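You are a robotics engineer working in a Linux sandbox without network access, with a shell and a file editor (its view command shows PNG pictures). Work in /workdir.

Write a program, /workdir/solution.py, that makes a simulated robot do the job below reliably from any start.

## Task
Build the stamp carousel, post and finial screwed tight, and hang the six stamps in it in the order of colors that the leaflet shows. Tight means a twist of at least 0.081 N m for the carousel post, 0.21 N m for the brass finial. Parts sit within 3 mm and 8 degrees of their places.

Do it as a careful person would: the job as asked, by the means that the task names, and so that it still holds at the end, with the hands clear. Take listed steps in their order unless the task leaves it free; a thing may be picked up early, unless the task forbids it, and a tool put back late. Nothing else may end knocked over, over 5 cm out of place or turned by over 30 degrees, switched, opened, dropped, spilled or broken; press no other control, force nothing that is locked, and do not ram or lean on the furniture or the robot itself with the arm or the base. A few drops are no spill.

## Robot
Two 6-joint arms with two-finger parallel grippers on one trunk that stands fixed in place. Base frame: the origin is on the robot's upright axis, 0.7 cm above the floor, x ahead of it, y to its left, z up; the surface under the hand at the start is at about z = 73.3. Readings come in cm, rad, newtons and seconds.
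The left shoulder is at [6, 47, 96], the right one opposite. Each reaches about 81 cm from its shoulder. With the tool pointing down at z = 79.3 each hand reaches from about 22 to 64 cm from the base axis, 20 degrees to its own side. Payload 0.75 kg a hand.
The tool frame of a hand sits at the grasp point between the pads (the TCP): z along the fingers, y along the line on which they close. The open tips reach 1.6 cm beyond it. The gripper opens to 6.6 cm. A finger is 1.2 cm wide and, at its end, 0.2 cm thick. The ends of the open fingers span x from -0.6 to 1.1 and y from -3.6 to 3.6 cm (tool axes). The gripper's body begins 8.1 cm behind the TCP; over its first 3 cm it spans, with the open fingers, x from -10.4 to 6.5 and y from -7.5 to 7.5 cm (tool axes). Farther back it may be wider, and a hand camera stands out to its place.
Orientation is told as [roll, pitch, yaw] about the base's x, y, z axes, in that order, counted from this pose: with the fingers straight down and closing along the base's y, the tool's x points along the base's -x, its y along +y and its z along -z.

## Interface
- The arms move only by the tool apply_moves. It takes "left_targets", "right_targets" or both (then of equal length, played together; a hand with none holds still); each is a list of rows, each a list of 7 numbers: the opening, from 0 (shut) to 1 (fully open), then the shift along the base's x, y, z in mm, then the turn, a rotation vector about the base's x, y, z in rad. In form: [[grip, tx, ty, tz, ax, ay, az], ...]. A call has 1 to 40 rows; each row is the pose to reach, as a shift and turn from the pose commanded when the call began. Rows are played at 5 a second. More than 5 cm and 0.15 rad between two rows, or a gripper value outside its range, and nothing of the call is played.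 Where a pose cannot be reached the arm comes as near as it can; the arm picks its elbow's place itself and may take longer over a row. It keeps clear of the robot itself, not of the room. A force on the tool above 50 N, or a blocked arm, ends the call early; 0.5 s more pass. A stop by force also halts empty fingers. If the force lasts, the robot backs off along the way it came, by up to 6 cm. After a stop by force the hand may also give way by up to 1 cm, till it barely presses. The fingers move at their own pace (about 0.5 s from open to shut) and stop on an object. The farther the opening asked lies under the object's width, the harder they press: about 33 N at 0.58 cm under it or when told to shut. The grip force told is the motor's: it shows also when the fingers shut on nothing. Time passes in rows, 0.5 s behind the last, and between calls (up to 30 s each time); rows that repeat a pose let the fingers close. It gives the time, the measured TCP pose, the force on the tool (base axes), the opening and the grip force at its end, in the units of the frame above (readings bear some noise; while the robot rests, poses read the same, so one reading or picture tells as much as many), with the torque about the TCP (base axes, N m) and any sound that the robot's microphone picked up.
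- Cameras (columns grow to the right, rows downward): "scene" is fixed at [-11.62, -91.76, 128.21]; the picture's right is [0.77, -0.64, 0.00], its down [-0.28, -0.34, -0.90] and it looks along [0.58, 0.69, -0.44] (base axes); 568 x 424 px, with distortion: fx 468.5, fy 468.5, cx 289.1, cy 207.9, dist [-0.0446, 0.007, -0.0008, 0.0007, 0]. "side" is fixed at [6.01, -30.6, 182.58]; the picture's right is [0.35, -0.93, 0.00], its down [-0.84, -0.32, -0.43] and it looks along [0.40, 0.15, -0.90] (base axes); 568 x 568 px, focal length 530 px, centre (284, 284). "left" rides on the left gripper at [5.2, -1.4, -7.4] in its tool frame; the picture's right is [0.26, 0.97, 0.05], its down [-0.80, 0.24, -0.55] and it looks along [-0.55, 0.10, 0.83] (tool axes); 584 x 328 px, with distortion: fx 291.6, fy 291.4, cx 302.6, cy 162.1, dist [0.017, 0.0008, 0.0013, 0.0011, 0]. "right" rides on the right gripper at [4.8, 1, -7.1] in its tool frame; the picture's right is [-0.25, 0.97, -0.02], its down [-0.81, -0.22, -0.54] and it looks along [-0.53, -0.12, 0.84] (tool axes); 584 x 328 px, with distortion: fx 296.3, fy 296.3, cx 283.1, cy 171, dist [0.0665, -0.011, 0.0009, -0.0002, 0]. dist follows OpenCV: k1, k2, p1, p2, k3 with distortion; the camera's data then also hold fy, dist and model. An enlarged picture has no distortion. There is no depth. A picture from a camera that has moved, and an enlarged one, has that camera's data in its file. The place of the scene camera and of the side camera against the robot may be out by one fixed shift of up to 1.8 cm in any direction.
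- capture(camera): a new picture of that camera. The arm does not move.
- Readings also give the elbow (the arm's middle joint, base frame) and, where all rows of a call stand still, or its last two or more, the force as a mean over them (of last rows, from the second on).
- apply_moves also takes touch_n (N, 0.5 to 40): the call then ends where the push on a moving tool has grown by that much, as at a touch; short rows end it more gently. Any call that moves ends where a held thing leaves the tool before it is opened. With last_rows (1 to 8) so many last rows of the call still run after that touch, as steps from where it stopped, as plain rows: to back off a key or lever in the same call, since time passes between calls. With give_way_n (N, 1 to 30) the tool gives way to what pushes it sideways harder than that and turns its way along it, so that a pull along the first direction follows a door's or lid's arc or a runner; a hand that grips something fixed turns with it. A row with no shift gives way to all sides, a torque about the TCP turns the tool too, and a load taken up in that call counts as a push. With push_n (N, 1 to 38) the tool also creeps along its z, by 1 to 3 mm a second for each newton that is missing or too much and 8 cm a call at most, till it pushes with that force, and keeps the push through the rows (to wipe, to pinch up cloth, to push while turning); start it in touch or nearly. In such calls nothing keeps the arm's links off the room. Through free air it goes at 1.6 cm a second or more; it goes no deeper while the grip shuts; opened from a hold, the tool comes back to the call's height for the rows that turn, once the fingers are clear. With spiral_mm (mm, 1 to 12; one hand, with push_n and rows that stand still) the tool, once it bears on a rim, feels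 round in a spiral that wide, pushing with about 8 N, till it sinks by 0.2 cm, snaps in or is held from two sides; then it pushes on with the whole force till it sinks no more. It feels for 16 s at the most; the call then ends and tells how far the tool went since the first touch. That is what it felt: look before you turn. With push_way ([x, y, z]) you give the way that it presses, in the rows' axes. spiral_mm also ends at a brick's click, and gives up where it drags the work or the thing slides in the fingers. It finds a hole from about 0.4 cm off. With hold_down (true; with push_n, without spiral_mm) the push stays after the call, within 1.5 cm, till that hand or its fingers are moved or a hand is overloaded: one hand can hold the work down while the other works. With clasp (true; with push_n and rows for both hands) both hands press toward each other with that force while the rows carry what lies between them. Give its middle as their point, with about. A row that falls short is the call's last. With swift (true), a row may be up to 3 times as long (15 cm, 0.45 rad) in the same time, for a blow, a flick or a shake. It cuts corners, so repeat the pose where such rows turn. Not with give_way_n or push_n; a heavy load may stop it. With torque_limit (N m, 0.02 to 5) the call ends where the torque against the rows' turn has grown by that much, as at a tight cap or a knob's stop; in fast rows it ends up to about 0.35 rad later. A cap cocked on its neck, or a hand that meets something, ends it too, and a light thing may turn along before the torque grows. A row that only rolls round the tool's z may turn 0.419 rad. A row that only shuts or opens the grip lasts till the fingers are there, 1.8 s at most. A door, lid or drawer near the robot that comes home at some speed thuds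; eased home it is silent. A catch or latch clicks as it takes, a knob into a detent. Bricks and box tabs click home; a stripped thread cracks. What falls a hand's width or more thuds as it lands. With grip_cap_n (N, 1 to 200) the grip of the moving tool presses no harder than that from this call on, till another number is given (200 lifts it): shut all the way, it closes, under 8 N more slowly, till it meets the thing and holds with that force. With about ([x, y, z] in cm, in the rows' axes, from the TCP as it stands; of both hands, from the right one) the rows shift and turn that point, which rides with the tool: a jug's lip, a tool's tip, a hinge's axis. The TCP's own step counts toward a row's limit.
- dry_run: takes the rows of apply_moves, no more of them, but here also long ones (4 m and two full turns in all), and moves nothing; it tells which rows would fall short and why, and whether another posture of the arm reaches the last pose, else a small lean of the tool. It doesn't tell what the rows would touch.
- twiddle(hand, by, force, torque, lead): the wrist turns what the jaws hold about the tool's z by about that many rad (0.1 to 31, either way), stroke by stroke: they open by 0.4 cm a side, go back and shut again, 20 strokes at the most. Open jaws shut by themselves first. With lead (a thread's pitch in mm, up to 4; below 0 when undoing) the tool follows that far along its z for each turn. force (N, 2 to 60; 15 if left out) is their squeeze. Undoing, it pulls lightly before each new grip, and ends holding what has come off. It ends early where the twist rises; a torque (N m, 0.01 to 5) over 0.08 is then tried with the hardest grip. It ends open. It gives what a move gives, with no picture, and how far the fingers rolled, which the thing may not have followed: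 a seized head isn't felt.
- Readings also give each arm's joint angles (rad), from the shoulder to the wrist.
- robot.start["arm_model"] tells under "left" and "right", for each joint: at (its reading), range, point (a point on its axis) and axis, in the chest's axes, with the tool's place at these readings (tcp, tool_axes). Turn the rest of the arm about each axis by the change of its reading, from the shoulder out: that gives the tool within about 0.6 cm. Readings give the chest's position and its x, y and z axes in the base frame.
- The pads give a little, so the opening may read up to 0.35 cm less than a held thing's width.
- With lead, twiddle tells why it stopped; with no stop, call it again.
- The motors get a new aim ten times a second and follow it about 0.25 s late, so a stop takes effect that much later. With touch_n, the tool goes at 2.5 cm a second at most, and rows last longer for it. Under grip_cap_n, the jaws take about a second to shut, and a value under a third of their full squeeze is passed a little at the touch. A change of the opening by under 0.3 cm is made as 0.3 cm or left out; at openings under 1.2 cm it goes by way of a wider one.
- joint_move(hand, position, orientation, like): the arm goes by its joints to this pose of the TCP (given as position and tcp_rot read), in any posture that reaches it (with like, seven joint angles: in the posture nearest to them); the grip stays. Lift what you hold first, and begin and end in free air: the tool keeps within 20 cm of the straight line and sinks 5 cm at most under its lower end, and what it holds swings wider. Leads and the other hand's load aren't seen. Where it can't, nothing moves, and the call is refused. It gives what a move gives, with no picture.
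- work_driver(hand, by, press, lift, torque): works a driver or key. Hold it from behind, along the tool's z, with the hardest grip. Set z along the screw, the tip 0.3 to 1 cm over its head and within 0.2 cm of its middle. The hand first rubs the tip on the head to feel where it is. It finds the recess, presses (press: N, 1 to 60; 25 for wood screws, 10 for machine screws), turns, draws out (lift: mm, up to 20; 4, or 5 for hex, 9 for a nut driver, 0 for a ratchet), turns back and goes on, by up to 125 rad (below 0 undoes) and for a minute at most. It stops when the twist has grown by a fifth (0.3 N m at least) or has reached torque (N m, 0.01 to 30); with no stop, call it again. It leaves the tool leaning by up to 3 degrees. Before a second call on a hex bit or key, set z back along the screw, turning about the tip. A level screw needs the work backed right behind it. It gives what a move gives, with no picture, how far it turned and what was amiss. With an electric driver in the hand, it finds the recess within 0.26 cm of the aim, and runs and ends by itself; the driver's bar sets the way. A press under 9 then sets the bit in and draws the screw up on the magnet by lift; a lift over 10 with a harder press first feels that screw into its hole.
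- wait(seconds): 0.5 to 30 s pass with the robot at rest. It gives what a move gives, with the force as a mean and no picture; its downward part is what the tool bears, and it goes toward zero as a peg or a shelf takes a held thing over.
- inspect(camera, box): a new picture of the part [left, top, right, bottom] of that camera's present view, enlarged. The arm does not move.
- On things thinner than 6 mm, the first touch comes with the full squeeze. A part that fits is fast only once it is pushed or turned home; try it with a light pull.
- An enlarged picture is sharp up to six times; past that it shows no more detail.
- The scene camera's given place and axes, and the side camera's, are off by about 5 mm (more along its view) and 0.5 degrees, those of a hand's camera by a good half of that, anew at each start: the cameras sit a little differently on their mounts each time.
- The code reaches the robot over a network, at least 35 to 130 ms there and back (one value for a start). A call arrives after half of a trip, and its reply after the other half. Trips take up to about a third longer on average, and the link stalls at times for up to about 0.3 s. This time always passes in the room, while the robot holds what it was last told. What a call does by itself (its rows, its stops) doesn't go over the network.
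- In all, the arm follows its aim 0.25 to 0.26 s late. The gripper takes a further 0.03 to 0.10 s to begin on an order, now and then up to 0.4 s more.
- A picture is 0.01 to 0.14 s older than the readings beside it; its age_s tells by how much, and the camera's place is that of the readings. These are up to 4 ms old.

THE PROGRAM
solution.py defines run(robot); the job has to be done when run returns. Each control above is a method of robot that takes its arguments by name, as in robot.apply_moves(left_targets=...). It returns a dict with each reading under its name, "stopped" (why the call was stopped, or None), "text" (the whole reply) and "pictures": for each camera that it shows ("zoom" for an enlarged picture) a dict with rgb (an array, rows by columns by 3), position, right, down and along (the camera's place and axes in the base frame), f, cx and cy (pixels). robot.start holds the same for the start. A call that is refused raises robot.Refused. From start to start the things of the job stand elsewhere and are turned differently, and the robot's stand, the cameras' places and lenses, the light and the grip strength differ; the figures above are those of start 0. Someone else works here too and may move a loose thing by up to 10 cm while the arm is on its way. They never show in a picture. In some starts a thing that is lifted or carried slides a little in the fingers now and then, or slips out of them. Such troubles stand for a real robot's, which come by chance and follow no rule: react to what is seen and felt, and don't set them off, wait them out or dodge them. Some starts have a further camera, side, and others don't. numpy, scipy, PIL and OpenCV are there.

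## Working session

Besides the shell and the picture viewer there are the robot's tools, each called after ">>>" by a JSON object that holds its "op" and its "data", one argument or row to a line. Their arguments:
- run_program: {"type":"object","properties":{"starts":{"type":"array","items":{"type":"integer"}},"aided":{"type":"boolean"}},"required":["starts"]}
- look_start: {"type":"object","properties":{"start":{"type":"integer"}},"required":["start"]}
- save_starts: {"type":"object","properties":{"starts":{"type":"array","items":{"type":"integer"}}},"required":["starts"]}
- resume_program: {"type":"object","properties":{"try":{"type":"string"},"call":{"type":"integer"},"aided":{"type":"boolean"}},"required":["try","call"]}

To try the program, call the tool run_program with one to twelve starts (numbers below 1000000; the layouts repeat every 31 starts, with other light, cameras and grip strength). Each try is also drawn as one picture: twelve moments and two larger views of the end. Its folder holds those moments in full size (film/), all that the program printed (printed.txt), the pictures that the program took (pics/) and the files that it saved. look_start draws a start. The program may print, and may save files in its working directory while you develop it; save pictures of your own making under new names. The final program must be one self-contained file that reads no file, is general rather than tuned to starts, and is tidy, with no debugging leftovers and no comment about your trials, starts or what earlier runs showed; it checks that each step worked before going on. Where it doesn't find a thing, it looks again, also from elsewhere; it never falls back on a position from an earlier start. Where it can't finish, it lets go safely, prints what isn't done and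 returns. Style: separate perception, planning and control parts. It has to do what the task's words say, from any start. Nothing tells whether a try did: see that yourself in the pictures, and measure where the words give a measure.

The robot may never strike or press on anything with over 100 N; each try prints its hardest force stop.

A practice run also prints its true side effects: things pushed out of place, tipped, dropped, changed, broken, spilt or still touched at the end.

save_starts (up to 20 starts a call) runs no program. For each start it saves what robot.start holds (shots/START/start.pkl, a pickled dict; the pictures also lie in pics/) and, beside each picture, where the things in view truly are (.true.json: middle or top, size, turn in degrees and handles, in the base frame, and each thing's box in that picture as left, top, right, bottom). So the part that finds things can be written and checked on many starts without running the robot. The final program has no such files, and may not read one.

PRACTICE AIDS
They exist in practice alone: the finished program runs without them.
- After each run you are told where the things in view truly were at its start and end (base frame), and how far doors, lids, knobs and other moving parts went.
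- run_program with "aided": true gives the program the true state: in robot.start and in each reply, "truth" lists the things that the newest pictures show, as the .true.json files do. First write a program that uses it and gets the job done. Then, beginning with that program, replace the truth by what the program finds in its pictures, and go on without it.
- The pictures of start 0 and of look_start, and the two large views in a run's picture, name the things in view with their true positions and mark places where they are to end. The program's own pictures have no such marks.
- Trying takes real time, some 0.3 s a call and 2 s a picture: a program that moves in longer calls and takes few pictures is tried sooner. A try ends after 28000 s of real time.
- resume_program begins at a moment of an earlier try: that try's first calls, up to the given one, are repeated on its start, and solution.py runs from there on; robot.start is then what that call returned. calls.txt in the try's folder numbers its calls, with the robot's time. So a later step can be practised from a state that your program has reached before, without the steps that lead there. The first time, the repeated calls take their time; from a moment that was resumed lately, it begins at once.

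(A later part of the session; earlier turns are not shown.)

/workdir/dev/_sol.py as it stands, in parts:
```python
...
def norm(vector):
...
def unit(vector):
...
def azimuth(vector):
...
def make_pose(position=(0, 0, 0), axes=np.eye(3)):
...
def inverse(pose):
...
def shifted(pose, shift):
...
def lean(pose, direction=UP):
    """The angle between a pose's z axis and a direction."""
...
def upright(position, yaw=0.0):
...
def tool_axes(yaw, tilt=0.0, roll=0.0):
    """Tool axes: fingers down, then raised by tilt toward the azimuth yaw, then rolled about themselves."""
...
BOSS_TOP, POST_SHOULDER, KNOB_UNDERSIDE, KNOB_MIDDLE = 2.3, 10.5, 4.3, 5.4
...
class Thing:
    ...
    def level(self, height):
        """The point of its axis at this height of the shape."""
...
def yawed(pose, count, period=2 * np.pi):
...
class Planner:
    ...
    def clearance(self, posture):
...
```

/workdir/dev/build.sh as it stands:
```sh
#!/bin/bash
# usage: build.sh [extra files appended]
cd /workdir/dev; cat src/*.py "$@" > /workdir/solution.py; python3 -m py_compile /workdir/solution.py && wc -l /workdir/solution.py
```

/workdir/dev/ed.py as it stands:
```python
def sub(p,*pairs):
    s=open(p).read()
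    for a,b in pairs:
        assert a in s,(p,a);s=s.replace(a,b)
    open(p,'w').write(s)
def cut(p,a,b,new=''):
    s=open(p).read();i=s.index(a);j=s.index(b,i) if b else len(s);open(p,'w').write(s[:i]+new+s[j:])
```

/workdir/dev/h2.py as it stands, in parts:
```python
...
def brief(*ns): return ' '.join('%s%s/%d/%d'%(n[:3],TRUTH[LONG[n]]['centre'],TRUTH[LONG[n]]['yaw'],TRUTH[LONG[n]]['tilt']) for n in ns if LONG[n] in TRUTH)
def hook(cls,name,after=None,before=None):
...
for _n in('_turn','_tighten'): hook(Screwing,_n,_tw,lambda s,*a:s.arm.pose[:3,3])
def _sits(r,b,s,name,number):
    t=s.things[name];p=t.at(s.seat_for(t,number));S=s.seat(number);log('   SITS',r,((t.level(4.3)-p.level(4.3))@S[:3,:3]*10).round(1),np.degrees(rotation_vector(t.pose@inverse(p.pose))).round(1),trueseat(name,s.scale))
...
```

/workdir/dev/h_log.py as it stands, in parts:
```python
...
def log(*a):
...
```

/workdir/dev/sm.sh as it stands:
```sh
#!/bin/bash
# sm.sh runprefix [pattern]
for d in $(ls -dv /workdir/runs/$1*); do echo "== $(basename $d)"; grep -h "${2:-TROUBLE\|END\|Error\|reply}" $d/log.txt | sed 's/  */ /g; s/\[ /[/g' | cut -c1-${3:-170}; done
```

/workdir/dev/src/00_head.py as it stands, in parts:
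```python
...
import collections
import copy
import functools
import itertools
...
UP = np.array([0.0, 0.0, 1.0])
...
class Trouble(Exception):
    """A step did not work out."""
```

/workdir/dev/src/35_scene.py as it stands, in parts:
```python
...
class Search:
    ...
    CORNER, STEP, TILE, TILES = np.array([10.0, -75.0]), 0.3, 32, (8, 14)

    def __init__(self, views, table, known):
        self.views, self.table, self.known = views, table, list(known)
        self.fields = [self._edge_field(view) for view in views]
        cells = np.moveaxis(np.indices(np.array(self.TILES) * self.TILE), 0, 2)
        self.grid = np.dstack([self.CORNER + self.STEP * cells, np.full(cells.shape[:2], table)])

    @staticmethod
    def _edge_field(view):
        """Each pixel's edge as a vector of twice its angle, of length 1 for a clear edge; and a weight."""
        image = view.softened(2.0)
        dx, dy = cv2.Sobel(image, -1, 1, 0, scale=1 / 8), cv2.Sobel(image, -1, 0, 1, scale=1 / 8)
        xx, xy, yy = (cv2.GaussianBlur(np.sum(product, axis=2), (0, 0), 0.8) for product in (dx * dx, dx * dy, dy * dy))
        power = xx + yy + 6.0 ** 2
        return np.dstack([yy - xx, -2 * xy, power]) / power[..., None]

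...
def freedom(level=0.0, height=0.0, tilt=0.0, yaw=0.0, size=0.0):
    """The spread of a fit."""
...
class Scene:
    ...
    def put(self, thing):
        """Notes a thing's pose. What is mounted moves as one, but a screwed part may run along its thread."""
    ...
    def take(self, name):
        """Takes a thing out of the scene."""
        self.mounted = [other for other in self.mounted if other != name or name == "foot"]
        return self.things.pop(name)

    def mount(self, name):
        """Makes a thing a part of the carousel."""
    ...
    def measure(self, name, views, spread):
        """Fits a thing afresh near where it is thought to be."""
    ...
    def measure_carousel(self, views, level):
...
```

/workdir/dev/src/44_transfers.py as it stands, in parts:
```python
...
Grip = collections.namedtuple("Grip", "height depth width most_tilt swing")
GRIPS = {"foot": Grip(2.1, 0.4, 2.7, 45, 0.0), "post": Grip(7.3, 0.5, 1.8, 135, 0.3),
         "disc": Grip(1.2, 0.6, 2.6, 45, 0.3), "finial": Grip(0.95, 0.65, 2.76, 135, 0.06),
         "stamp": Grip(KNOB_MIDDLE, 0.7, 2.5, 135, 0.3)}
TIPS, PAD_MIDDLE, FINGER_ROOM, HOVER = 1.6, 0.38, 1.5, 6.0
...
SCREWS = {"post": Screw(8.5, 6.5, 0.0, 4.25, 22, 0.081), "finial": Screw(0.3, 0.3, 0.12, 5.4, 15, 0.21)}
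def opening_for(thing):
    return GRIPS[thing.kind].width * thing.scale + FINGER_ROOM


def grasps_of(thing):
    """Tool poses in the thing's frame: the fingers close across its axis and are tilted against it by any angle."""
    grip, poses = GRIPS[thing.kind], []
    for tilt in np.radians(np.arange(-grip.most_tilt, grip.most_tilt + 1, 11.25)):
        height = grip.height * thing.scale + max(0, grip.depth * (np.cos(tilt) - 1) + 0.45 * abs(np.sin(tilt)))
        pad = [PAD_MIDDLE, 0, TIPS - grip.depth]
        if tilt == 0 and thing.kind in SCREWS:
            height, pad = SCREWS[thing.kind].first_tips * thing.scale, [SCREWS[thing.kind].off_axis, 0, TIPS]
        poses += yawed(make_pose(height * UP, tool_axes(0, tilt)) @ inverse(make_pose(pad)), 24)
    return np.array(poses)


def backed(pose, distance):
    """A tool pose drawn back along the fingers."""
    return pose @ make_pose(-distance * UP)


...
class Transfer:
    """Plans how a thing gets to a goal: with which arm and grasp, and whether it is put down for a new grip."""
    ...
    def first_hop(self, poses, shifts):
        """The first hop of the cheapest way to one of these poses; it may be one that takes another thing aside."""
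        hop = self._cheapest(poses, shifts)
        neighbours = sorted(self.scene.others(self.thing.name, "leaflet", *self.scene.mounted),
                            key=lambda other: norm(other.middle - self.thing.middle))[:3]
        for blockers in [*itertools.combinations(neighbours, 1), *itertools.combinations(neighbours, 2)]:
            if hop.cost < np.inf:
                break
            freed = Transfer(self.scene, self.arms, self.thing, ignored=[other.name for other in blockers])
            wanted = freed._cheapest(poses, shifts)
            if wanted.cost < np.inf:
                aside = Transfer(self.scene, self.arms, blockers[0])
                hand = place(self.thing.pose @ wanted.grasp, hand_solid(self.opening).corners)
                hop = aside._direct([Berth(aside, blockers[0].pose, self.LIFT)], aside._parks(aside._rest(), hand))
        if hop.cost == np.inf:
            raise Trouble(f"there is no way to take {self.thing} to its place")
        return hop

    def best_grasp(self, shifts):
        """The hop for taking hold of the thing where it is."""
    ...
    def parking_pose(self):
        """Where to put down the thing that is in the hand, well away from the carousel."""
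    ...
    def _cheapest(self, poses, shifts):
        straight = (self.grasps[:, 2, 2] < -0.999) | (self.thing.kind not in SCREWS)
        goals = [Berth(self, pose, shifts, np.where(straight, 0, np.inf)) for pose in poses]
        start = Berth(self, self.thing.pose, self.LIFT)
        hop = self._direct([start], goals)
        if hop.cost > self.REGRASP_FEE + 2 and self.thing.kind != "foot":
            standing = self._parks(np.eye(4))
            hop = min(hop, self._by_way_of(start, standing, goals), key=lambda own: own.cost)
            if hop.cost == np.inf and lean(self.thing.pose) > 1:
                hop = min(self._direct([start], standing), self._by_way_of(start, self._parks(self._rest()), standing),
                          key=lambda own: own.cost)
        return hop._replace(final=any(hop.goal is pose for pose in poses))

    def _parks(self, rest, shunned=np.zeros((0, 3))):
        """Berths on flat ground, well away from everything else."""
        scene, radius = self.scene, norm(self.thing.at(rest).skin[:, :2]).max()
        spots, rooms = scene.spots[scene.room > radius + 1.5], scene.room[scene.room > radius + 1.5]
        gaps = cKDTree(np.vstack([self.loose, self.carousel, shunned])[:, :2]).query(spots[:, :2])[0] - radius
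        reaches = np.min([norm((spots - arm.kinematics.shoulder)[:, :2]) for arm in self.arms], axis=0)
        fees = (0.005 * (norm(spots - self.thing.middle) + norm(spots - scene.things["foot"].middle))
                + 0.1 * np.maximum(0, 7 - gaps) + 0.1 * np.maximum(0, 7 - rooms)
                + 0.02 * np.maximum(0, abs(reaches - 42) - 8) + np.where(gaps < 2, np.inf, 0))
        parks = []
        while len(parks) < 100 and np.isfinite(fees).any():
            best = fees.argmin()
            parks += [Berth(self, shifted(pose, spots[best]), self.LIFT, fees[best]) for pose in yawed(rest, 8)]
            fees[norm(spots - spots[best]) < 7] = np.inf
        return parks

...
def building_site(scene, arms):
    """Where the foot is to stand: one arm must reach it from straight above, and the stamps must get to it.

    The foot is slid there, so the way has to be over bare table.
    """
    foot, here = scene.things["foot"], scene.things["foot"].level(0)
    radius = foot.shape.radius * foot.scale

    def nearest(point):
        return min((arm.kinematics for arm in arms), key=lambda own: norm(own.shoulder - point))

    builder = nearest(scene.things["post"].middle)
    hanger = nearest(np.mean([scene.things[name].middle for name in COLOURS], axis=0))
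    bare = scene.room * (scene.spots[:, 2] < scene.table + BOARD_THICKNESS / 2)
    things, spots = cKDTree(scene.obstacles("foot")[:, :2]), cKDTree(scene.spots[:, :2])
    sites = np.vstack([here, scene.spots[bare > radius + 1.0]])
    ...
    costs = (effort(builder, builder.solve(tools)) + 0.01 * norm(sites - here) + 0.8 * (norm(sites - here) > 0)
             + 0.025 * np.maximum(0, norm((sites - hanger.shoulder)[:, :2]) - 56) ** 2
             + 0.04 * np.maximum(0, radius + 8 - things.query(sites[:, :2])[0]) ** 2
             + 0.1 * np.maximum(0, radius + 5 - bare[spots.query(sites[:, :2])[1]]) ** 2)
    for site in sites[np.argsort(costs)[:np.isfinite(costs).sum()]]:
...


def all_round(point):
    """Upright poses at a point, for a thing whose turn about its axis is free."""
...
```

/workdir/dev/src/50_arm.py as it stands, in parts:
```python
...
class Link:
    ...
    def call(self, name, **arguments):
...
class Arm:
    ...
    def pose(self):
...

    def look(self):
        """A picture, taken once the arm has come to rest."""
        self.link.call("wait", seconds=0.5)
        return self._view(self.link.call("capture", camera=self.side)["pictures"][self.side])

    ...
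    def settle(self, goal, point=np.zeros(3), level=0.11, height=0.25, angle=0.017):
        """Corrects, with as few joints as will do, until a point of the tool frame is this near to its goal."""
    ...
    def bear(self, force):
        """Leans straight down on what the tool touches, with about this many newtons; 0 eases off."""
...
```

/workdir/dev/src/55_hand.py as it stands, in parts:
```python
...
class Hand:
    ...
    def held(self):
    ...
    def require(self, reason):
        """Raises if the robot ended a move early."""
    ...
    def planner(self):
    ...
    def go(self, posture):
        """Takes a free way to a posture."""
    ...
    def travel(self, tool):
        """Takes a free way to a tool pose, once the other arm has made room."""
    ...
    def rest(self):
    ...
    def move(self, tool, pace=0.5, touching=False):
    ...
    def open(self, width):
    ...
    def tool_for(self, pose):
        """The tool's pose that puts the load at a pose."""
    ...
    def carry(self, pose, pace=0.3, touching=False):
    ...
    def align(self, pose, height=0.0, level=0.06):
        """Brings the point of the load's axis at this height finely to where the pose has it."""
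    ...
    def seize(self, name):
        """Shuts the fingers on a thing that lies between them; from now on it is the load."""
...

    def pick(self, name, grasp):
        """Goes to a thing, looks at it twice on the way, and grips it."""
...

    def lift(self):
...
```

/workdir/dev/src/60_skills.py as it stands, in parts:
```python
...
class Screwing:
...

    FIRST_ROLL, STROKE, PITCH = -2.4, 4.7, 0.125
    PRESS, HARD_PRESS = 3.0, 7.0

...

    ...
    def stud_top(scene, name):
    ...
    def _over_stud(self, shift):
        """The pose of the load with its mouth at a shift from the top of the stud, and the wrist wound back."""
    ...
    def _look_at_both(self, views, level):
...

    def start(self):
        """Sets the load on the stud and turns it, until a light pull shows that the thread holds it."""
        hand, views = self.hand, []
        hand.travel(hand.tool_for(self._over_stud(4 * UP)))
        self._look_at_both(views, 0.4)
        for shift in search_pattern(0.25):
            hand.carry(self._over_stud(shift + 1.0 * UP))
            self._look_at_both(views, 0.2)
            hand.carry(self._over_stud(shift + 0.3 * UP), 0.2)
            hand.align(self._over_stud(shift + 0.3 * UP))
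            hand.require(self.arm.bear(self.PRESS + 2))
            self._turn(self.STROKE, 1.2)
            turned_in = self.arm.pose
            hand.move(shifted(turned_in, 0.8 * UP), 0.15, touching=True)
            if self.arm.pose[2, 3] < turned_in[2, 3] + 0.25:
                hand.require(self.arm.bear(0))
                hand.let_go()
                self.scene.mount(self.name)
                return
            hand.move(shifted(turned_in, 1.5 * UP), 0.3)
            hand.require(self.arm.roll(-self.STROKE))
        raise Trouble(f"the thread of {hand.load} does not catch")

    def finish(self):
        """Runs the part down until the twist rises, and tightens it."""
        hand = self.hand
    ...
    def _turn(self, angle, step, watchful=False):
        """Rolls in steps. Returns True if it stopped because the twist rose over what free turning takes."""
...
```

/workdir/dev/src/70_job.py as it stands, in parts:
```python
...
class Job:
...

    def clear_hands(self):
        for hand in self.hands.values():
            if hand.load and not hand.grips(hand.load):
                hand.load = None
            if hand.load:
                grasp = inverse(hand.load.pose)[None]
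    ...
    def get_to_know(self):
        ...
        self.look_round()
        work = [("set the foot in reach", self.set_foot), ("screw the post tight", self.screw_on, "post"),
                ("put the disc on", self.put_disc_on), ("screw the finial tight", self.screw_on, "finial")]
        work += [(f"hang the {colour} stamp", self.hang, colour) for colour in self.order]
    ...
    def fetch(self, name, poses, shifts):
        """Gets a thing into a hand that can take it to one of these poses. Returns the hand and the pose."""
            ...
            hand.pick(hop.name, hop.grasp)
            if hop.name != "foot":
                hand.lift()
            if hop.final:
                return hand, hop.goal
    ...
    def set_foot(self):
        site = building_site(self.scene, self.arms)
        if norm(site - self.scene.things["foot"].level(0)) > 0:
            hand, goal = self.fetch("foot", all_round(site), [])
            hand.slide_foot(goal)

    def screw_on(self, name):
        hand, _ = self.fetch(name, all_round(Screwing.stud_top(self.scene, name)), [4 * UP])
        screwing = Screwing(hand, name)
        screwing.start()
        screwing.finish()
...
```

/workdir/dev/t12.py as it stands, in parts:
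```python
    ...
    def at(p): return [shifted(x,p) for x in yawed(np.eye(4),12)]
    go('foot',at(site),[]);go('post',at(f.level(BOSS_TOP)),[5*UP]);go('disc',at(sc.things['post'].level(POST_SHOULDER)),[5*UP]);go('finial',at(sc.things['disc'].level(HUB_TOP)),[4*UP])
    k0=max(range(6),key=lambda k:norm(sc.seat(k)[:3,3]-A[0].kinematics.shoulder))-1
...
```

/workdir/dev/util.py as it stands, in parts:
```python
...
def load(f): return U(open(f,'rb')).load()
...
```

```bash
cd /workdir/dev && cat > e.py <<'E'
from ed import *
sub('src/44_transfers.py',
('''GRIPS = {"foot": Grip(2.1, 0.4, 2.7, 45, 0.0), "post": Grip(7.3, 0.5, 1.8, 135, 0.3),
         "disc": Grip(1.2, 0.6, 2.6, 45, 0.3), "finial": Grip(0.95, 0.65, 2.76, 135, 0.06),
         "stamp": Grip(KNOB_MIDDLE, 0.7, 2.5, 135, 0.3)}''',
'''GRIPS = {"post": Grip(7.3, 0.5, 1.8, 135, 0.3), "disc": Grip(1.2, 0.6, 2.6, 45, 0.3),
         "finial": Grip(0.95, 0.65, 2.76, 135, 0.06), "stamp": Grip(KNOB_MIDDLE, 0.8, 2.5, 135, 0.3)}'''),
('''    return GRIPS[thing.kind].width * thing.scale + FINGER_ROOM
''','''    return 1.6 * thing.scale if thing.kind == "foot" else GRIPS[thing.kind].width * thing.scale + FINGER_ROOM


def hooks_of(foot, way):
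    """Tool poses in the foot's frame with the fingertips behind its boss, to draw it along a way."""
    poses = []
    for tilt, swerve, (roll, edge) in itertools.product(np.radians(np.arange(-22.5, 46, 11.25)), (0, -0.25, 0.25),
                                                        ((0, 0.9), (np.pi, -0.15))):
        tips = [1.35 * foot.scale + 0.7 * np.tan(max(tilt + 0.3, 0)), 0, 1.6 * foot.scale + 0.15]
        poses.append(upright(np.zeros(3), azimuth(-way @ foot.pose[:3, :3]) + swerve)
                     @ make_pose(tips, tool_axes(0, tilt, roll)) @ make_pose([-edge, 0, -TIPS]))
    return np.array(poses)
'''),
(' and self.thing.kind != "foot":',':'),
('''             + 0.025 * np.maximum(0, norm((sites - hanger.shoulder)[:, :2]) - 56) ** 2
''','''             + 0.02 * np.maximum(0, norm((sites - builder.shoulder)[:, :2]) - 47) ** 2
             + 0.015 * np.maximum(0, norm((sites - hanger.shoulder)[:, :2]) - 56) ** 2
'''))
sub('src/35_scene.py',(' or name == "foot"]',']'))
sub('src/50_arm.py',('''    def look(self):
        """A picture, taken once the arm has come to rest."""
        self.link.call("wait", seconds=0.5)
''','''    def pause(self):
        self.link.call("wait", seconds=0.5)

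    def look(self):
        """A picture, taken once the arm has come to rest."""
        self.pause()
'''),('''            self.link.call("wait", seconds=0.5)
            moments''','''            self.pause()
            moments'''))
cut('src/55_hand.py','    def pick(self',None,'''    def approach(self, name, grasp):
        """Brings the open fingers round a thing, looking at it twice on the way."""
        thing = self.scene.things[name]
        tilt = 0.02 * (lean(thing.pose) > 0.01)
        self.open(opening_for(thing))
        self.travel(backed(thing.pose @ grasp, HOVER))
        views = [self.look()]
        thing = self.scene.measure(name, views, freedom(0.5, 0.15, tilt, 0.06))
        self.move(backed(thing.pose @ grasp, HOVER / 2))
        self.move(thing.pose @ grasp, 0.3)
        views.append(self.look())
        thing = self.scene.measure(name, views, freedom(0.2, 0.2, tilt, 0.04))
        self.arm.settle(thing.pose @ grasp, TIPS * UP, 0.1, 0.12)

    def pick(self, name, grasp):
        """Grips a thing and lifts it; it goes back if it then sits badly in the fingers."""
        self.approach(name, grasp)
        self.seize(name)
        down = self.arm.pose
        self.move(shifted(down, Transfer.LIFT[0]), 0.3)
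        try:
            self.look(0.3)
        except Trouble:
            self.move(shifted(down, 0.5 * UP), 0.2, touching=True)
            self.let_go()
            raise

    def let_go(self):
        thing = self.scene.put(self.held)
        self.load = None
        self.open(opening_for(thing))

    def back_off(self):
        self.move(backed(self.arm.pose, HOVER / 2), 0.3, touching=True)
        self.move(backed(self.arm.pose, HOVER / 2))

    def put_down(self, pose):
        """Sets the load on the ground, which it finds by touch."""
        self.travel(self.tool_for(shifted(pose, Transfer.LIFT[0])))
        self.carry(shifted(pose, 1.8 * UP))
        with contextlib.suppress(Trouble):
            self.look(0.3)
        self.align(shifted(pose, 1.2 * UP), level=0.3)
        self.carry(shifted(pose, -0.3 * UP), 0.12, touching=True)
        self.require(self.arm.bear(0))
        self.let_go()
        self.back_off()

    def slide_foot(self, hook, site):
        """Draws the heavy foot over the table with the fingertips, which rest on it behind its boss."""
        self.approach("foot", hook)
        foot, start = self.scene.things["foot"], self.arm.pose
        way = (site - foot.level(0)) * [1, 1, 0]
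        self.require(self.arm.bear(2))
        self.move(shifted(self.arm.pose, way + 1.3 * unit(way) - 0.4 * UP), 0.35, touching=True)
        self.move(shifted(self.arm.pose, -0.2 * unit(way)), touching=True)
        self.scene.put(foot.at(shifted(foot.pose, (self.arm.pose - start)[:3, 3] * [1, 1, 0])))
        self.back_off()
        self.scene.measure_carousel([self.look()], 0.6)

    def withdraw(self):
        """Gets clear of the work, and puts down what is still in the fingers."""
        self.arm.pause()
        if self.arm.opening < 0.4:
            self.load = None
        cramped = self.planner().clearance(self.arm.posture) < 1.5
        if self.load:
            if cramped:
                self.move(shifted(self.arm.pose, 4 * UP), 0.3, touching=True)
            self.put_down(Transfer(self.scene, [self.arm], self.held, inverse(self.load.pose)[None]).parking_pose())
        elif cramped:
            if self.arm.grip == 0:
                self.open(self.arm.opening + FINGER_ROOM)
            self.back_off()
        self.rest()


''')
sub('src/00_head.py',('import copy\n','import contextlib\nimport copy\n'))
cut('src/60_skills.py','    def start(self):','    def finish','''    def start(self):
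        """Sets the load on the stud and turns it until the thread has centred it and draws it down."""
        hand, views = self.hand, []
        hand.travel(hand.tool_for(self._over_stud(4 * UP)))
        self._look_at_both(views, 0.4)
        hand.carry(self._over_stud(1.0 * UP))
        self._look_at_both(views, 0.2)
        for attempt in range(4):
            hand.carry(self._over_stud(0.3 * UP * (attempt == 0)), 0.2, touching=attempt > 0)
            hand.align(self._over_stud(0.3 * UP * (attempt == 0)))
            hand.require(self.arm.bear(self.PRESS + 2))
            height = self.arm.pose[2, 3]
            self._turn(self.STROKE, 1.2)
            sinking = height - self.arm.pose[2, 3]
            self._look_at_both([], 0.2)
            offset = norm((hand.held.level(0) - self.stud_top(self.scene, self.name))[:2])
            if sinking > 0.025 and offset < 0.18 + 0.04 * attempt:
                hand.require(self.arm.bear(0))
                hand.let_go()
                self.scene.mount(self.name)
                return
            hand.require(self.arm.roll(-self.STROKE - 0.4))
        raise Trouble(f"the thread of {hand.load} does not catch")

''')
sub('src/60_skills.py',('FIRST_ROLL, STROKE, PITCH = -2.4, 4.7, 0.125','FIRST_ROLL, STROKE = -2.4, 4.7'))
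cut('src/70_job.py','    def clear_hands','    @staticmethod','''    def clear_hands(self):
        for hand in self.hands.values():
            hand.withdraw()

''')
sub('src/70_job.py',('''            if hop.name != "foot":
                hand.lift()
''',''),
('''        site = building_site(self.scene, self.arms)
        if norm(site - self.scene.things["foot"].level(0)) > 0:
            hand, goal = self.fetch("foot", all_round(site), [])
            hand.slide_foot(goal)
''','''        for _ in range(3):
            foot, site = self.scene.things["foot"], building_site(self.scene, self.arms)
            way = site - foot.level(0)
            if norm(way) < 1:
                return
            hop = Transfer(self.scene, self.arms, foot, hooks_of(foot, way)).best_grasp([way / 2, way])
            self.hands[hop.side].slide_foot(hop.grasp, site)
        raise Trouble("the foot does not come into reach")
'''),
('''[("set the foot in reach", self.set_foot), ("screw the post tight", self.screw_on, "post"),
                ("put the disc on", self.put_disc_on), ("screw the finial tight", self.screw_on, "finial")]''',
'''[("screw the post tight", self.screw_on, "post"), ("put the disc on", self.put_disc_on),
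                ("screw the finial tight", self.screw_on, "finial")]'''),
('''    def screw_on(self, name):
''','''    def screw_on(self, name):
        if name == "post":
            self.set_foot()
'''))
sub('h2.py',("def _sits","hook(Screwing,'_look_at_both',lambda r,b,s,*a:log('   MOUTH',((s.hand.held.level(0)-s.stud_top(s.scene,s.name))*10).round(1),brief('foot',s.name)))\ndef _sits"))
sub('t12.py',("go('foot',at(site),[]);","""way=site-f.level(0)
    if norm(way)>1:
        try: h=Transfer(sc,A,f,hooks_of(f,way)).best_grasp([way/2,way]);out+=' %s%d:%.1f'%(h.side[0],tilt(h.grasp),h.cost)
        except Trouble: out+=' NOHOOK'
    f.pose=shifted(f.pose,way);"""))
E
python3 e.py; export OMP_NUM_THREADS=1 OPENBLAS_NUM_THREADS=1; python3 t12.py
```

```text
0 foot[ 41. -11.]->[30. -9.] r11:0.4 | pos r0:0.5 | dis r0:0.5 | fin r0:1.2 | gre l34:2.8 | yel l90:6.2 l45:8.1 r45:3.3 | red FAIL | bla l11:1.0 | whi l11:0.9 | blu l34:2.2 4s
2 foot[45. -9.]->[38. -7.] r11:0.6 | pos r0:0.5 | dis r11:0.6 | fin r22:4.2 r0:0.6 | gre l34:2.2 | yel l0:0.8 l11:8.0 r45:4.5 | red l11:8.6 r45:4.7 | bla r34:2.0 | whi l11:1.1 | blu l22:1.9 4s
5 foot[ 47. -15.]->[ 36. -15.] r11:0.4 | pos r0:0.4 | dis r0:0.5 | fin r0:0.5 | gre r34:3.1 | yel r22:1.3 | red l45:3.4 | bla l113:7.0 l56:3.3 | whi l22:1.6 | blu l90:5.5 l45:7.6 r11:2.1 1s
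9 foot[40. -8.]->[40. -8.] | pos r0:0.5 | dis r11:0.5 | fin r0:0.6 | gre l34:2.4 | yel l11:5.5 r34:1.9 | whi r34:2.7 | bla l34:2.2 | red FAIL | blu l22:1.6 1s
11 foot[ 52. -11.]->[40. -9.] r22:0.7 | pos r0:0.5 | dis r11:0.7 | fin r0:0.6 | gre l22:9.0 l56:5.0 | yel r34:2.4 | red l0:5.9 r34:2.3 | bla l34:2.2 | whi l22:1.6 | blu l101:6.2 l45:4.5 2s
13 foot[51. -7.]->[38. -9.] r22:0.8 | pos r0:0.5 | dis r11:0.5 | fin r0:0.6 | gre l45:4.7 | yel l11:6.6 r34:2.6 | red l56:4.8 | bla l22:1.6 | whi l22:1.4 | blu l22:1.6 1s
14 foot[44. -3.]->[38. -7.] r22:0.6 | pos r0:0.5 | dis r0:0.6 | fin r0:0.6 | gre l34:4.1 | yel l0:4.9 r34:1.8 | red l34:3.8 | bla l22:1.6 | whi l11:1.0 | blu l11:1.6 1s
18 foot[39.  2.]->[38. -4.] l22:0.6 | pos r0:0.5 | dis r11:0.6 | fin r0:0.7 | gre l34:2.3 | yel l34:3.5 | whi l34:3.3 | bla l34:1.9 | red l11:0.8 | blu l11:1.3 1s
21 foot[45. -7.]->[34. -7.] r22:0.6 | pos r0:0.5 | dis r11:0.6 | fin r0:0.5 | gre l34:3.1 | yel r22:2.2 | red l90:8.2 l56:7.2 l22:2.0 | bla l11:1.1 | whi l56:3.9 | blu l22:2.4 1s
23 foot[53. -3.]->[ 46. -10.] r34:1.5 | pos r0:0.7 | dis r22:1.1 | fin r34:6.4 r0:1.0 | gre l11:6.0 r34:2.6 | yel l11:6.0 r34:2.6 | red l68:5.8 | bla l34:1.8 | whi l22:1.9 | blu l34:3.3 1s
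26 foot[ 51. -24.]->[34. -8.] r0:0.5 | pos r0:0.5 | dis r11:0.7 | fin r0:0.9 | gre l45:5.1 | yel r22:4.2 | red l22:2.6 | bla l22:2.1 | whi l11:1.2 | blu l22:2.8 1s
29 foot[40. -6.]->[27. -8.] r11:0.5 | pos r0:0.4 | dis r0:0.5 | fin r0:0.8 | gre r11:1.6 | yel r45:3.6 | whi l22:2.3 | bla l11:1.4 | red l11:0.9 | blu l11:1.8 1s
```

View /workdir/view/a.png

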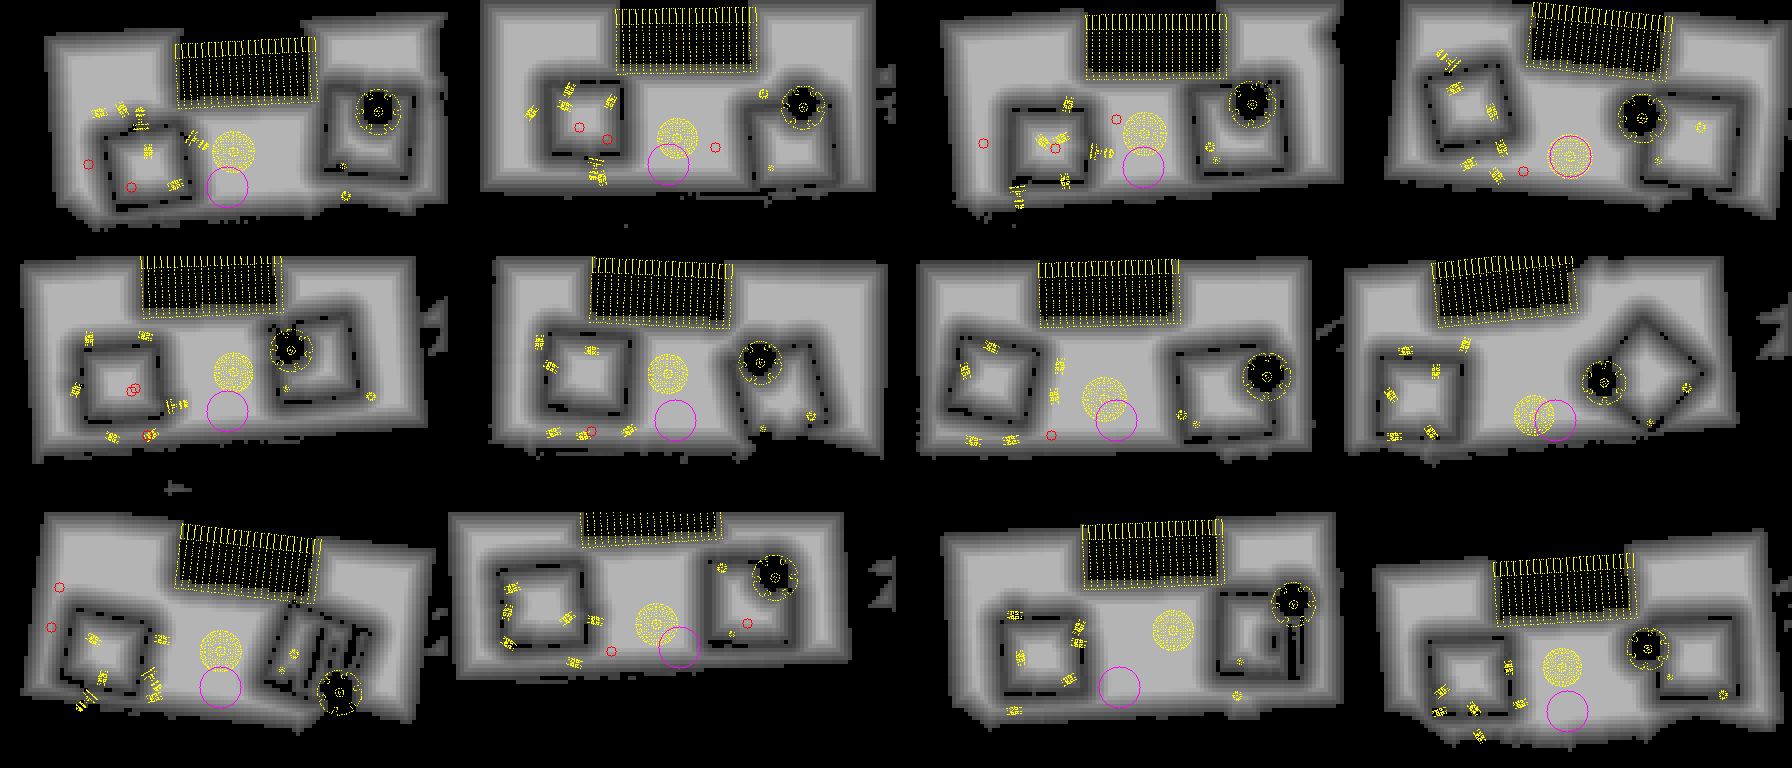

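```bash
cd /workdir/dev && cat > e.py <<'E'
from ed import *
cut('src/44_transfers.py','def grasps_of','def backed','''def grasps_of(thing, shallow=False):
    """Tool poses in the thing's frame: the fingers close across its axis and are tilted against it by any angle."""
    grip, poses = GRIPS[thing.kind], []
    depth = 0.4 if shallow else grip.depth
    for tilt in np.radians(np.arange(-grip.most_tilt, grip.most_tilt + 1, 11.25)):
        height = grip.height * thing.scale + max(0, depth * np.cos(tilt) + 0.45 * abs(np.sin(tilt)) - grip.depth)
        pad = [PAD_MIDDLE, 0, TIPS - depth]
        if tilt == 0 and thing.kind in SCREWS:
            height, pad = SCREWS[thing.kind].first_tips * thing.scale, [SCREWS[thing.kind].off_axis, 0, TIPS]
        poses += yawed(make_pose(height * UP, tool_axes(0, tilt)) @ inverse(make_pose(pad)), 48 if shallow else 24)
    return np.array(poses)


''')
sub('src/44_transfers.py',
('Grip(KNOB_MIDDLE, 0.8,','Grip(KNOB_MIDDLE, 0.75,'),
('''        if hop.cost == np.inf:
            raise Trouble(f"there is no way to take {self.thing} to its place")
''','''        if hop.cost == np.inf:
            hop = Transfer(self.scene, self.arms, self.thing, grasps_of(self.thing, True))._cheapest(poses, shifts)
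        if hop.cost == np.inf:
            raise Trouble(f"there is no way to take {self.thing} to its place")
'''),
('''        fees = (0.005''','''        borders = ConvexHull(scene.spots[scene.room > 4, :2]).equations
        inland = 4 - (spots[:, :2] @ borders[:, :2].T + borders[:, 2]).max(axis=1)
        fees = (0.005'''),
('0.1 * np.maximum(0, 7 - rooms)','0.1 * np.maximum(0, 6 - rooms) + 0.1 * np.maximum(0, 13 - inland)'))
E
python3 e.py; export OMP_NUM_THREADS=1 OPENBLAS_NUM_THREADS=1; python3 t12.py 0 9 21;./build.sh h_log.py h2.py
```

```text
0 foot[ 41. -11.]->[30. -9.] r11:0.4 | pos r0:0.5 | dis r0:0.5 | fin r0:1.2 | gre l34:2.7 | yel l90:6.9 l45:7.1 r22:1.6 | red r79:10.5 r0:0.8 | bla l11:1.0 | whi l11:0.9 | blu l34:2.1 5s
9 foot[40. -8.]->[40. -8.] | pos r0:0.5 | dis r11:0.5 | fin r0:0.6 | gre l34:2.3 | yel l45:9.7 r34:3.4 | whi r34:2.6 | bla l34:2.2 | red FAIL | blu l22:1.5 2s
21 foot[45. -7.]->[34. -7.] r22:0.6 | pos r0:0.5 | dis r11:0.6 | fin r0:0.5 | gre l34:3.1 | yel r34:2.1 | red l90:10.1 l45:7.2 l22:1.9 | bla l11:1.1 | whi l56:3.8 | blu l22:2.3 2s
2266 /workdir/solution.py
```

>>> {"op": "run_program", "data": {
  "starts": [0,2,5,11],
  "aided": true
}}

```text
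start 0: the program ran to its end; ended at 621 s after 447 calls; force stops 0; side effects: none; picture: runs/025_start0/film.png
truly, at the start (base frame, cm): carousel foot middle [41.5, -10.5, 74.8], turned -56.0 degrees; stamp holder disc middle [53.7, -54.1, 74.7], turned -151.0 degrees; red office stamp middle [44.6, 0.2, 74.4], turned 147.0 degrees; yellow office stamp middle [51.4, 17.4, 74.4], turned 93.0 degrees; green office stamp middle [54.3, 22.9, 76.6], turned -153.0 degrees; blue office stamp middle [53.2, 29.7, 76.6], turned 101.0 degrees; white office stamp middle [41.7, 15.1, 77.2], turned 178.0 degrees; black office stamp middle [31.6, 7.0, 77.2], turned 109.0 degrees; carousel post middle [37.3, -43.5, 80.2], turned -133.0 degrees; brass finial middle [28.4, -44.3, 74.2], turned 45.0 degrees; stamp board middle [36.3, 14.6, 73.6], turned -79.0 degrees; carousel leaflet middle [65.5, -14.5, 86.5], turned -87.0 degrees; carousel board middle [46.8, -51.5, 74.0], turned -94.0 degrees
truly, at the end (base frame, cm): carousel foot middle [31.0, -9.1, 74.8], turned -64.0 degrees; stamp holder disc middle [53.7, -54.1, 74.7], turned -151.0 degrees; red office stamp middle [44.6, 0.2, 74.4], turned 147.0 degrees; yellow office stamp middle [51.4, 17.4, 74.4], turned 93.0 degrees; green office stamp middle [54.3, 22.9, 76.6], turned -153.0 degrees; blue office stamp middle [53.2, 29.7, 76.6], turned 101.0 degrees; white office stamp middle [41.7, 15.1, 77.2], turned 178.0 degrees; black office stamp middle [31.6, 7.0, 77.2], turned 109.0 degrees; carousel post middle [31.0, -9.1, 82.1], turned 161.0 degrees; brass finial middle [28.4, -44.3, 74.2], turned 45.0 degrees; carousel board middle [46.8, -51.5, 74.0], turned -94.0 degrees
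Trouble: the right arm has no free way.
Trouble: there is no way to take hold of the foot.
Trouble: there is no way to take hold of the foot.
Trouble: there is no way to take hold of the foot.
Trouble: there is no way to take hold of the foot.
Stopped: 5 tries went wrong.
left: ['screw the post tight', 'put the disc on', 'screw the finial tight', 'hang the green stamp', 'hang the yellow stamp', 'hang the red stamp', 'hang the black stamp', 'hang the white stamp', 'hang the blue stamp']

start 2: the program ran to its end; ended at 690 s after 492 calls; force stops 0; side effects: none; picture: runs/025_start2/film.png
truly, at the start (base frame, cm): carousel foot middle [45.2, -9.0, 75.2], turned -59.0 degrees; stamp holder disc middle [54.8, -46.7, 75.1], turned 25.0 degrees; red office stamp middle [59.3, 23.6, 77.6], turned -28.0 degrees; yellow office stamp middle [35.7, 15.8, 74.9], turned -101.0 degrees; green office stamp middle [54.4, 24.8, 77.6], turned 67.0 degrees; blue office stamp middle [55.8, 11.0, 77.6], turned -28.0 degrees; white office stamp middle [52.3, 34.8, 77.0], turned 143.0 degrees; black office stamp middle [33.0, 13.6, 77.0], turned 13.0 degrees; carousel post middle [36.5, -37.3, 80.4], turned 108.0 degrees; brass finial middle [58.8, -34.8, 74.7], turned -19.0 degrees; stamp board middle [50.1, 18.0, 74.0], turned -88.0 degrees
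truly, at the end (base frame, cm): carousel foot middle [37.8, -6.8, 75.2], turned -65.0 degrees; stamp holder disc middle [54.8, -46.7, 75.1], turned 25.0 degrees; red office stamp middle [59.3, 23.6, 77.6], turned -28.0 degrees; yellow office stamp middle [35.7, 15.8, 74.9], turned -101.0 degrees; green office stamp middle [54.4, 24.8, 77.6], turned 67.0 degrees; blue office stamp middle [55.8, 11.0, 77.6], turned -28.0 degrees; white office stamp middle [52.3, 34.8, 77.0], turned 143.0 degrees; black office stamp middle [33.0, 13.6, 77.0], turned 13.0 degrees; carousel post middle [37.8, -6.8, 82.2], turned 16.0 degrees; brass finial middle [58.8, -34.8, 74.7], turned -19.0 degrees; carousel board middle [42.5, -44.1, 74.5], turned -83.0 degrees
Trouble: the right arm has no free way.
Trouble: there is no way to take hold of the foot.
Trouble: there is no way to take hold of the foot.
Trouble: there is no way to take hold of the foot.
Trouble: there is no way to take hold of the foot.
Stopped: 5 tries went wrong.
left: ['screw the post tight', 'put the disc on', 'screw the finial tight', 'hang the green stamp', 'hang the yellow stamp', 'hang the red stamp', 'hang the black stamp', 'hang the white stamp', 'hang the blue stamp']

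start 5: the program ran to its end; ended at 2206 s after 1766 calls; force stops 0; side effects: none; picture: runs/025_start5/film.png
truly, at the start (base frame, cm): carousel foot middle [47.0, -15.5, 76.4], turned 84.0 degrees; stamp holder disc middle [55.7, -47.9, 76.2], turned 174.0 degrees; red office stamp middle [56.0, 7.5, 78.2], turned -15.0 degrees; yellow office stamp middle [32.9, 8.4, 78.8], turned -173.0 degrees; green office stamp middle [45.7, 9.6, 78.8], turned 113.0 degrees; blue office stamp middle [28.1, 22.4, 76.0], turned -83.0 degrees; white office stamp middle [44.7, 15.0, 78.8], turned -136.0 degrees; black office stamp middle [41.4, -2.6, 76.0], turned -8.0 degrees; carousel post middle [39.0, -37.0, 82.0], turned 51.0 degrees; brass finial middle [43.0, -35.1, 76.4], turned -43.0 degrees; stamp board middle [42.8, 12.7, 75.1], turned -91.0 degrees; carousel board middle [47.6, -44.5, 75.5], turned -84.0 degrees
truly, at the end (base frame, cm): carousel foot middle [40.2, -15.5, 76.4], turned 89.0 degrees; stamp holder disc middle [40.2, -15.5, 88.9], turned -162.0 degrees; red office stamp middle [39.1, -20.8, 87.4], turned -12.0 degrees; yellow office stamp middle [44.1, -19.1, 87.4], turned 48.0 degrees; green office stamp middle [45.2, -13.9, 87.4], turned 109.0 degrees; blue office stamp middle [28.1, 22.4, 76.0], turned -83.0 degrees; white office stamp middle [36.2, -12.0, 87.4], turned -133.0 degrees; black office stamp middle [35.1, -17.3, 87.4], turned 108.0 degrees; carousel post middle [40.2, -15.5, 83.9], turned 39.0 degrees; brass finial middle [40.2, -15.5, 90.8], turned -32.0 degrees; carousel board middle [47.6, -44.5, 75.5], turned -84.0 degrees
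Trouble: the foot is not where it was seen.
Trouble: the foot is not where it was seen.
Trouble: the foot is not where it was seen.
Trouble: the foot is not where it was seen.
Trouble: the left arm stopped: left hand out of reach, approached as far as the arm can.
Trouble: not found: the foot.
Trouble: not found: the foot.
Trouble: not found: the foot.
Trouble: not found: the foot.
Stopped: 5 tries went wrong.
left: ['hang the blue stamp']

start 11: the program ran to its end; ended at 1586 s after 1093 calls; force stops 0; side effects: none; picture: runs/025_start11/film.png
truly, at the start (base frame, cm): carousel foot middle [52.4, -10.7, 75.3], turned 10.0 degrees; stamp holder disc middle [58.9, -28.1, 75.1], turned 19.0 degrees; red office stamp middle [47.2, 36.5, 77.0], turned -25.0 degrees; yellow office stamp middle [33.6, 13.9, 77.0], turned 124.0 degrees; green office stamp middle [63.3, 15.7, 77.0], turned 73.0 degrees; blue office stamp middle [42.5, 6.2, 74.9], turned 11.0 degrees; white office stamp middle [62.7, 32.5, 77.0], turned 178.0 degrees; black office stamp middle [32.9, 25.6, 77.0], turned 61.0 degrees; carousel post middle [47.4, -26.7, 80.4], turned -142.0 degrees; brass finial middle [45.1, -52.0, 74.7], turned 77.0 degrees; stamp board middle [48.3, 22.3, 74.1], turned -86.0 degrees; carousel board middle [55.3, -35.4, 74.5], turned -81.0 degrees
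truly, at the end (base frame, cm): carousel foot middle [40.5, -9.5, 75.3], turned 1.0 degrees; stamp holder disc middle [40.5, -9.5, 86.7], turned 58.0 degrees; red office stamp middle [37.9, -13.6, 85.3], turned -30.0 degrees; yellow office stamp middle [42.8, -13.8, 85.3], turned -151.0 degrees; green office stamp middle [45.4, -9.6, 85.3], turned -96.0 degrees; blue office stamp middle [43.2, -5.2, 85.3], turned 150.0 degrees; white office stamp middle [38.3, -5.2, 85.3], turned -151.0 degrees; black office stamp middle [35.6, -9.3, 85.3], turned -92.0 degrees; carousel post middle [40.5, -9.5, 82.1], turned -57.0 degrees; brass finial middle [40.5, -9.5, 88.3], turned -7.0 degrees; carousel board middle [55.3, -35.5, 74.5], turned -81.0 degrees; stamp board middle [48.3, 22.4, 74.1], turned -86.0 degrees
Trouble: the foot is not where it was seen.
Trouble: the foot is not where it was seen.
Trouble: the foot is not where it was seen.
left: []
```

```bash
cd /workdir/dev; ./sm.sh 025 "TROUBLE\|END\|Error\|heard\|HOP\|SITS" 130
```

```text
== 025_start0
[127] HOP post right tilt 0 cost 0.5 [30.53 -8.85 76.3 ] True
[257] TROUBLE the right arm has no free way
[307] TROUBLE there is no way to take hold of the foot
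[353] TROUBLE there is no way to take hold of the foot
[399] TROUBLE there is no way to take hold of the foot
[445] TROUBLE there is no way to take hold of the foot
[445] TROUBLE 5 tries went wrong
[447] END ['screw the post tight', 'put the disc on', 'screw the finial tight', 'hang the green stamp', 'hang the yellow stamp', '
== 025_start2
[128] HOP post right tilt 0 cost 0.5 [37.75 -7.27 76.96] True
[302] TROUBLE the right arm has no free way
[352] TROUBLE there is no way to take hold of the foot
[398] TROUBLE there is no way to take hold of the foot
[444] TROUBLE there is no way to take hold of the foot
[490] TROUBLE there is no way to take hold of the foot
[490] TROUBLE 5 tries went wrong
[492] END ['screw the post tight', 'put the disc on', 'screw the finial tight', 'hang the green stamp', 'hang the yellow stamp', '
== 025_start5
[129] TROUBLE the foot is not where it was seen
[192] TROUBLE the foot is not where it was seen
[257] TROUBLE the foot is not where it was seen
[320] TROUBLE the foot is not where it was seen
[368] HOP post right tilt 0 cost 0.4 [39.84 -15.23 78.15] True
[701] HOP disc right tilt 0 cost 0.5 [39.75 -15.16 88.05] True
[728] HOP finial right tilt 0 cost 0.5 [39.76 -15.13 90.56] True
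[947] HOP green right tilt 33 cost 3.4 [44.74 -13.58 84.2 ] True
[983] SITS True [0. 0.3 -0.1] [0. -0. 0.] TRUE tan 0.5 rad -0.1 dz -1.5 yaw 1 tilt 0
[984] HOP yellow right tilt 22 cost 1.4 [43.72 -18.85 84.02] True
[1018] SITS True [1.4 0.5 -0.8] [-0. 0. 0.] TRUE tan 0.6 rad -0.5 dz -1.5 yaw -0 tilt 0
[1019] HOP red left tilt 22 cost 5.4 [37.6 7.8 75.55] False
[1044] HOP red right tilt 22 cost 1.3 [38.68 -20.42 84.07] True
[1081] SITS True [-0.8 -1.6 1.6] [-0. -0. 0.1] TRUE tan -0.2 rad 0.5 dz -1.5 yaw 0 tilt 0
[1082] HOP black left tilt 112 cost 7.5 [49.6 26.24 75.96] False
[1106] HOP black left tilt 45 cost 6.5 [37.6 7.8 75.55] False
[1131] HOP black right tilt 22 cost 1.3 [34.5 -17.16 83.96] True
[1167] SITS True [-0.2 -0.1 -0.2] [0. -0. -0.2] TRUE tan -1.3 rad 0.5 dz -1.5 yaw 0 tilt 0
[1168] HOP white left tilt 33 cost 1.8 [35.66 -11.77 84.08] True
[1217] SITS True [0.2 -0.5 0.4] [0. 0. 0.1] TRUE tan -0.7 rad -0.4 dz -1.5 yaw -1 tilt 0
[1218] HOP blue left tilt 67 cost 6.4 [40.74 -9.81 84.17] True
[1223] TROUBLE the left arm stopped: left hand out of reach, approached as far as the arm can
[1362] TROUBLE not found: the foot
[1496] TROUBLE not found: the foot
[1630] TROUBLE not found: the foot
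[1764] TROUBLE not found: the foot
[1764] TROUBLE 5 tries went wrong
[1766] END ['hang the blue stamp']
== 025_start11
[129] TROUBLE the foot is not where it was seen
[193] TROUBLE the foot is not where it was seen
[261] TROUBLE the foot is not where it was seen
[325] HOP post right tilt 0 cost 0.5 [39.96 -9.22 76.79] True
[467] HOP disc right tilt 11 cost 0.7 [40.09 -9.18 85.77] True
[528] HOP finial right tilt 0 cost 0.6 [40.06 -9.36 88.06] True
[769] HOP green left tilt 22 cost 9.3 [47.2 18.6 74.55] False
[796] HOP green left tilt 56 cost 5.5 [44.82 -9.56 82.37] True
[835] SITS True [-1.5 0.3 1. ] [0. 0. 0.1] TRUE tan 0.2 rad 0.6 dz -1.4 yaw -4 tilt 0
[836] HOP yellow right tilt 33 cost 2.1 [42.34 -13.45 81.82] True
[875] SITS True [-0.1 -1.5 -0.1] [0. 0. -0.1] TRUE tan 0.3 rad -0.5 dz -1.4 yaw 0 tilt 0
[876] HOP red left tilt 56 cost 7.3 [37.83 -13.75 82.17] True
[917] SITS True [0.4 -0.8 0.6] [0. -0. 0.] TRUE tan 0.3 rad 0.1 dz -1.4 yaw 2 tilt 0
[918] HOP black left tilt 22 cost 2.2 [35.08 -9.56 82.21] True
[965] SITS True [-1.5 0.3 0.9] [0. 0. 0.] TRUE tan 0.3 rad 0.6 dz -1.4 yaw 0 tilt 0
[966] HOP white left tilt 22 cost 1.4 [37.6 -4.86 82.15] True
[1004] SITS True [1.1 -0.2 1.7] [-0. -0. -0.1] TRUE tan 1.3 rad 0.8 dz -1.4 yaw 0 tilt 0
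[1005] HOP blue left tilt 101 cost 6.2 [41.25 21.05 75.46] False
[1027] HOP blue left tilt 45 cost 7.0 [43.6 17.4 74.55] False
[1051] HOP blue left tilt 33 cost 2.4 [42.3 -5.19 82.06] True
[1090] SITS True [0. 2. -0.3] [-0. 0. 0.4] TRUE tan 0.1 rad 2.3 dz -1.4 yaw 2 tilt 0
[1093] END []
```

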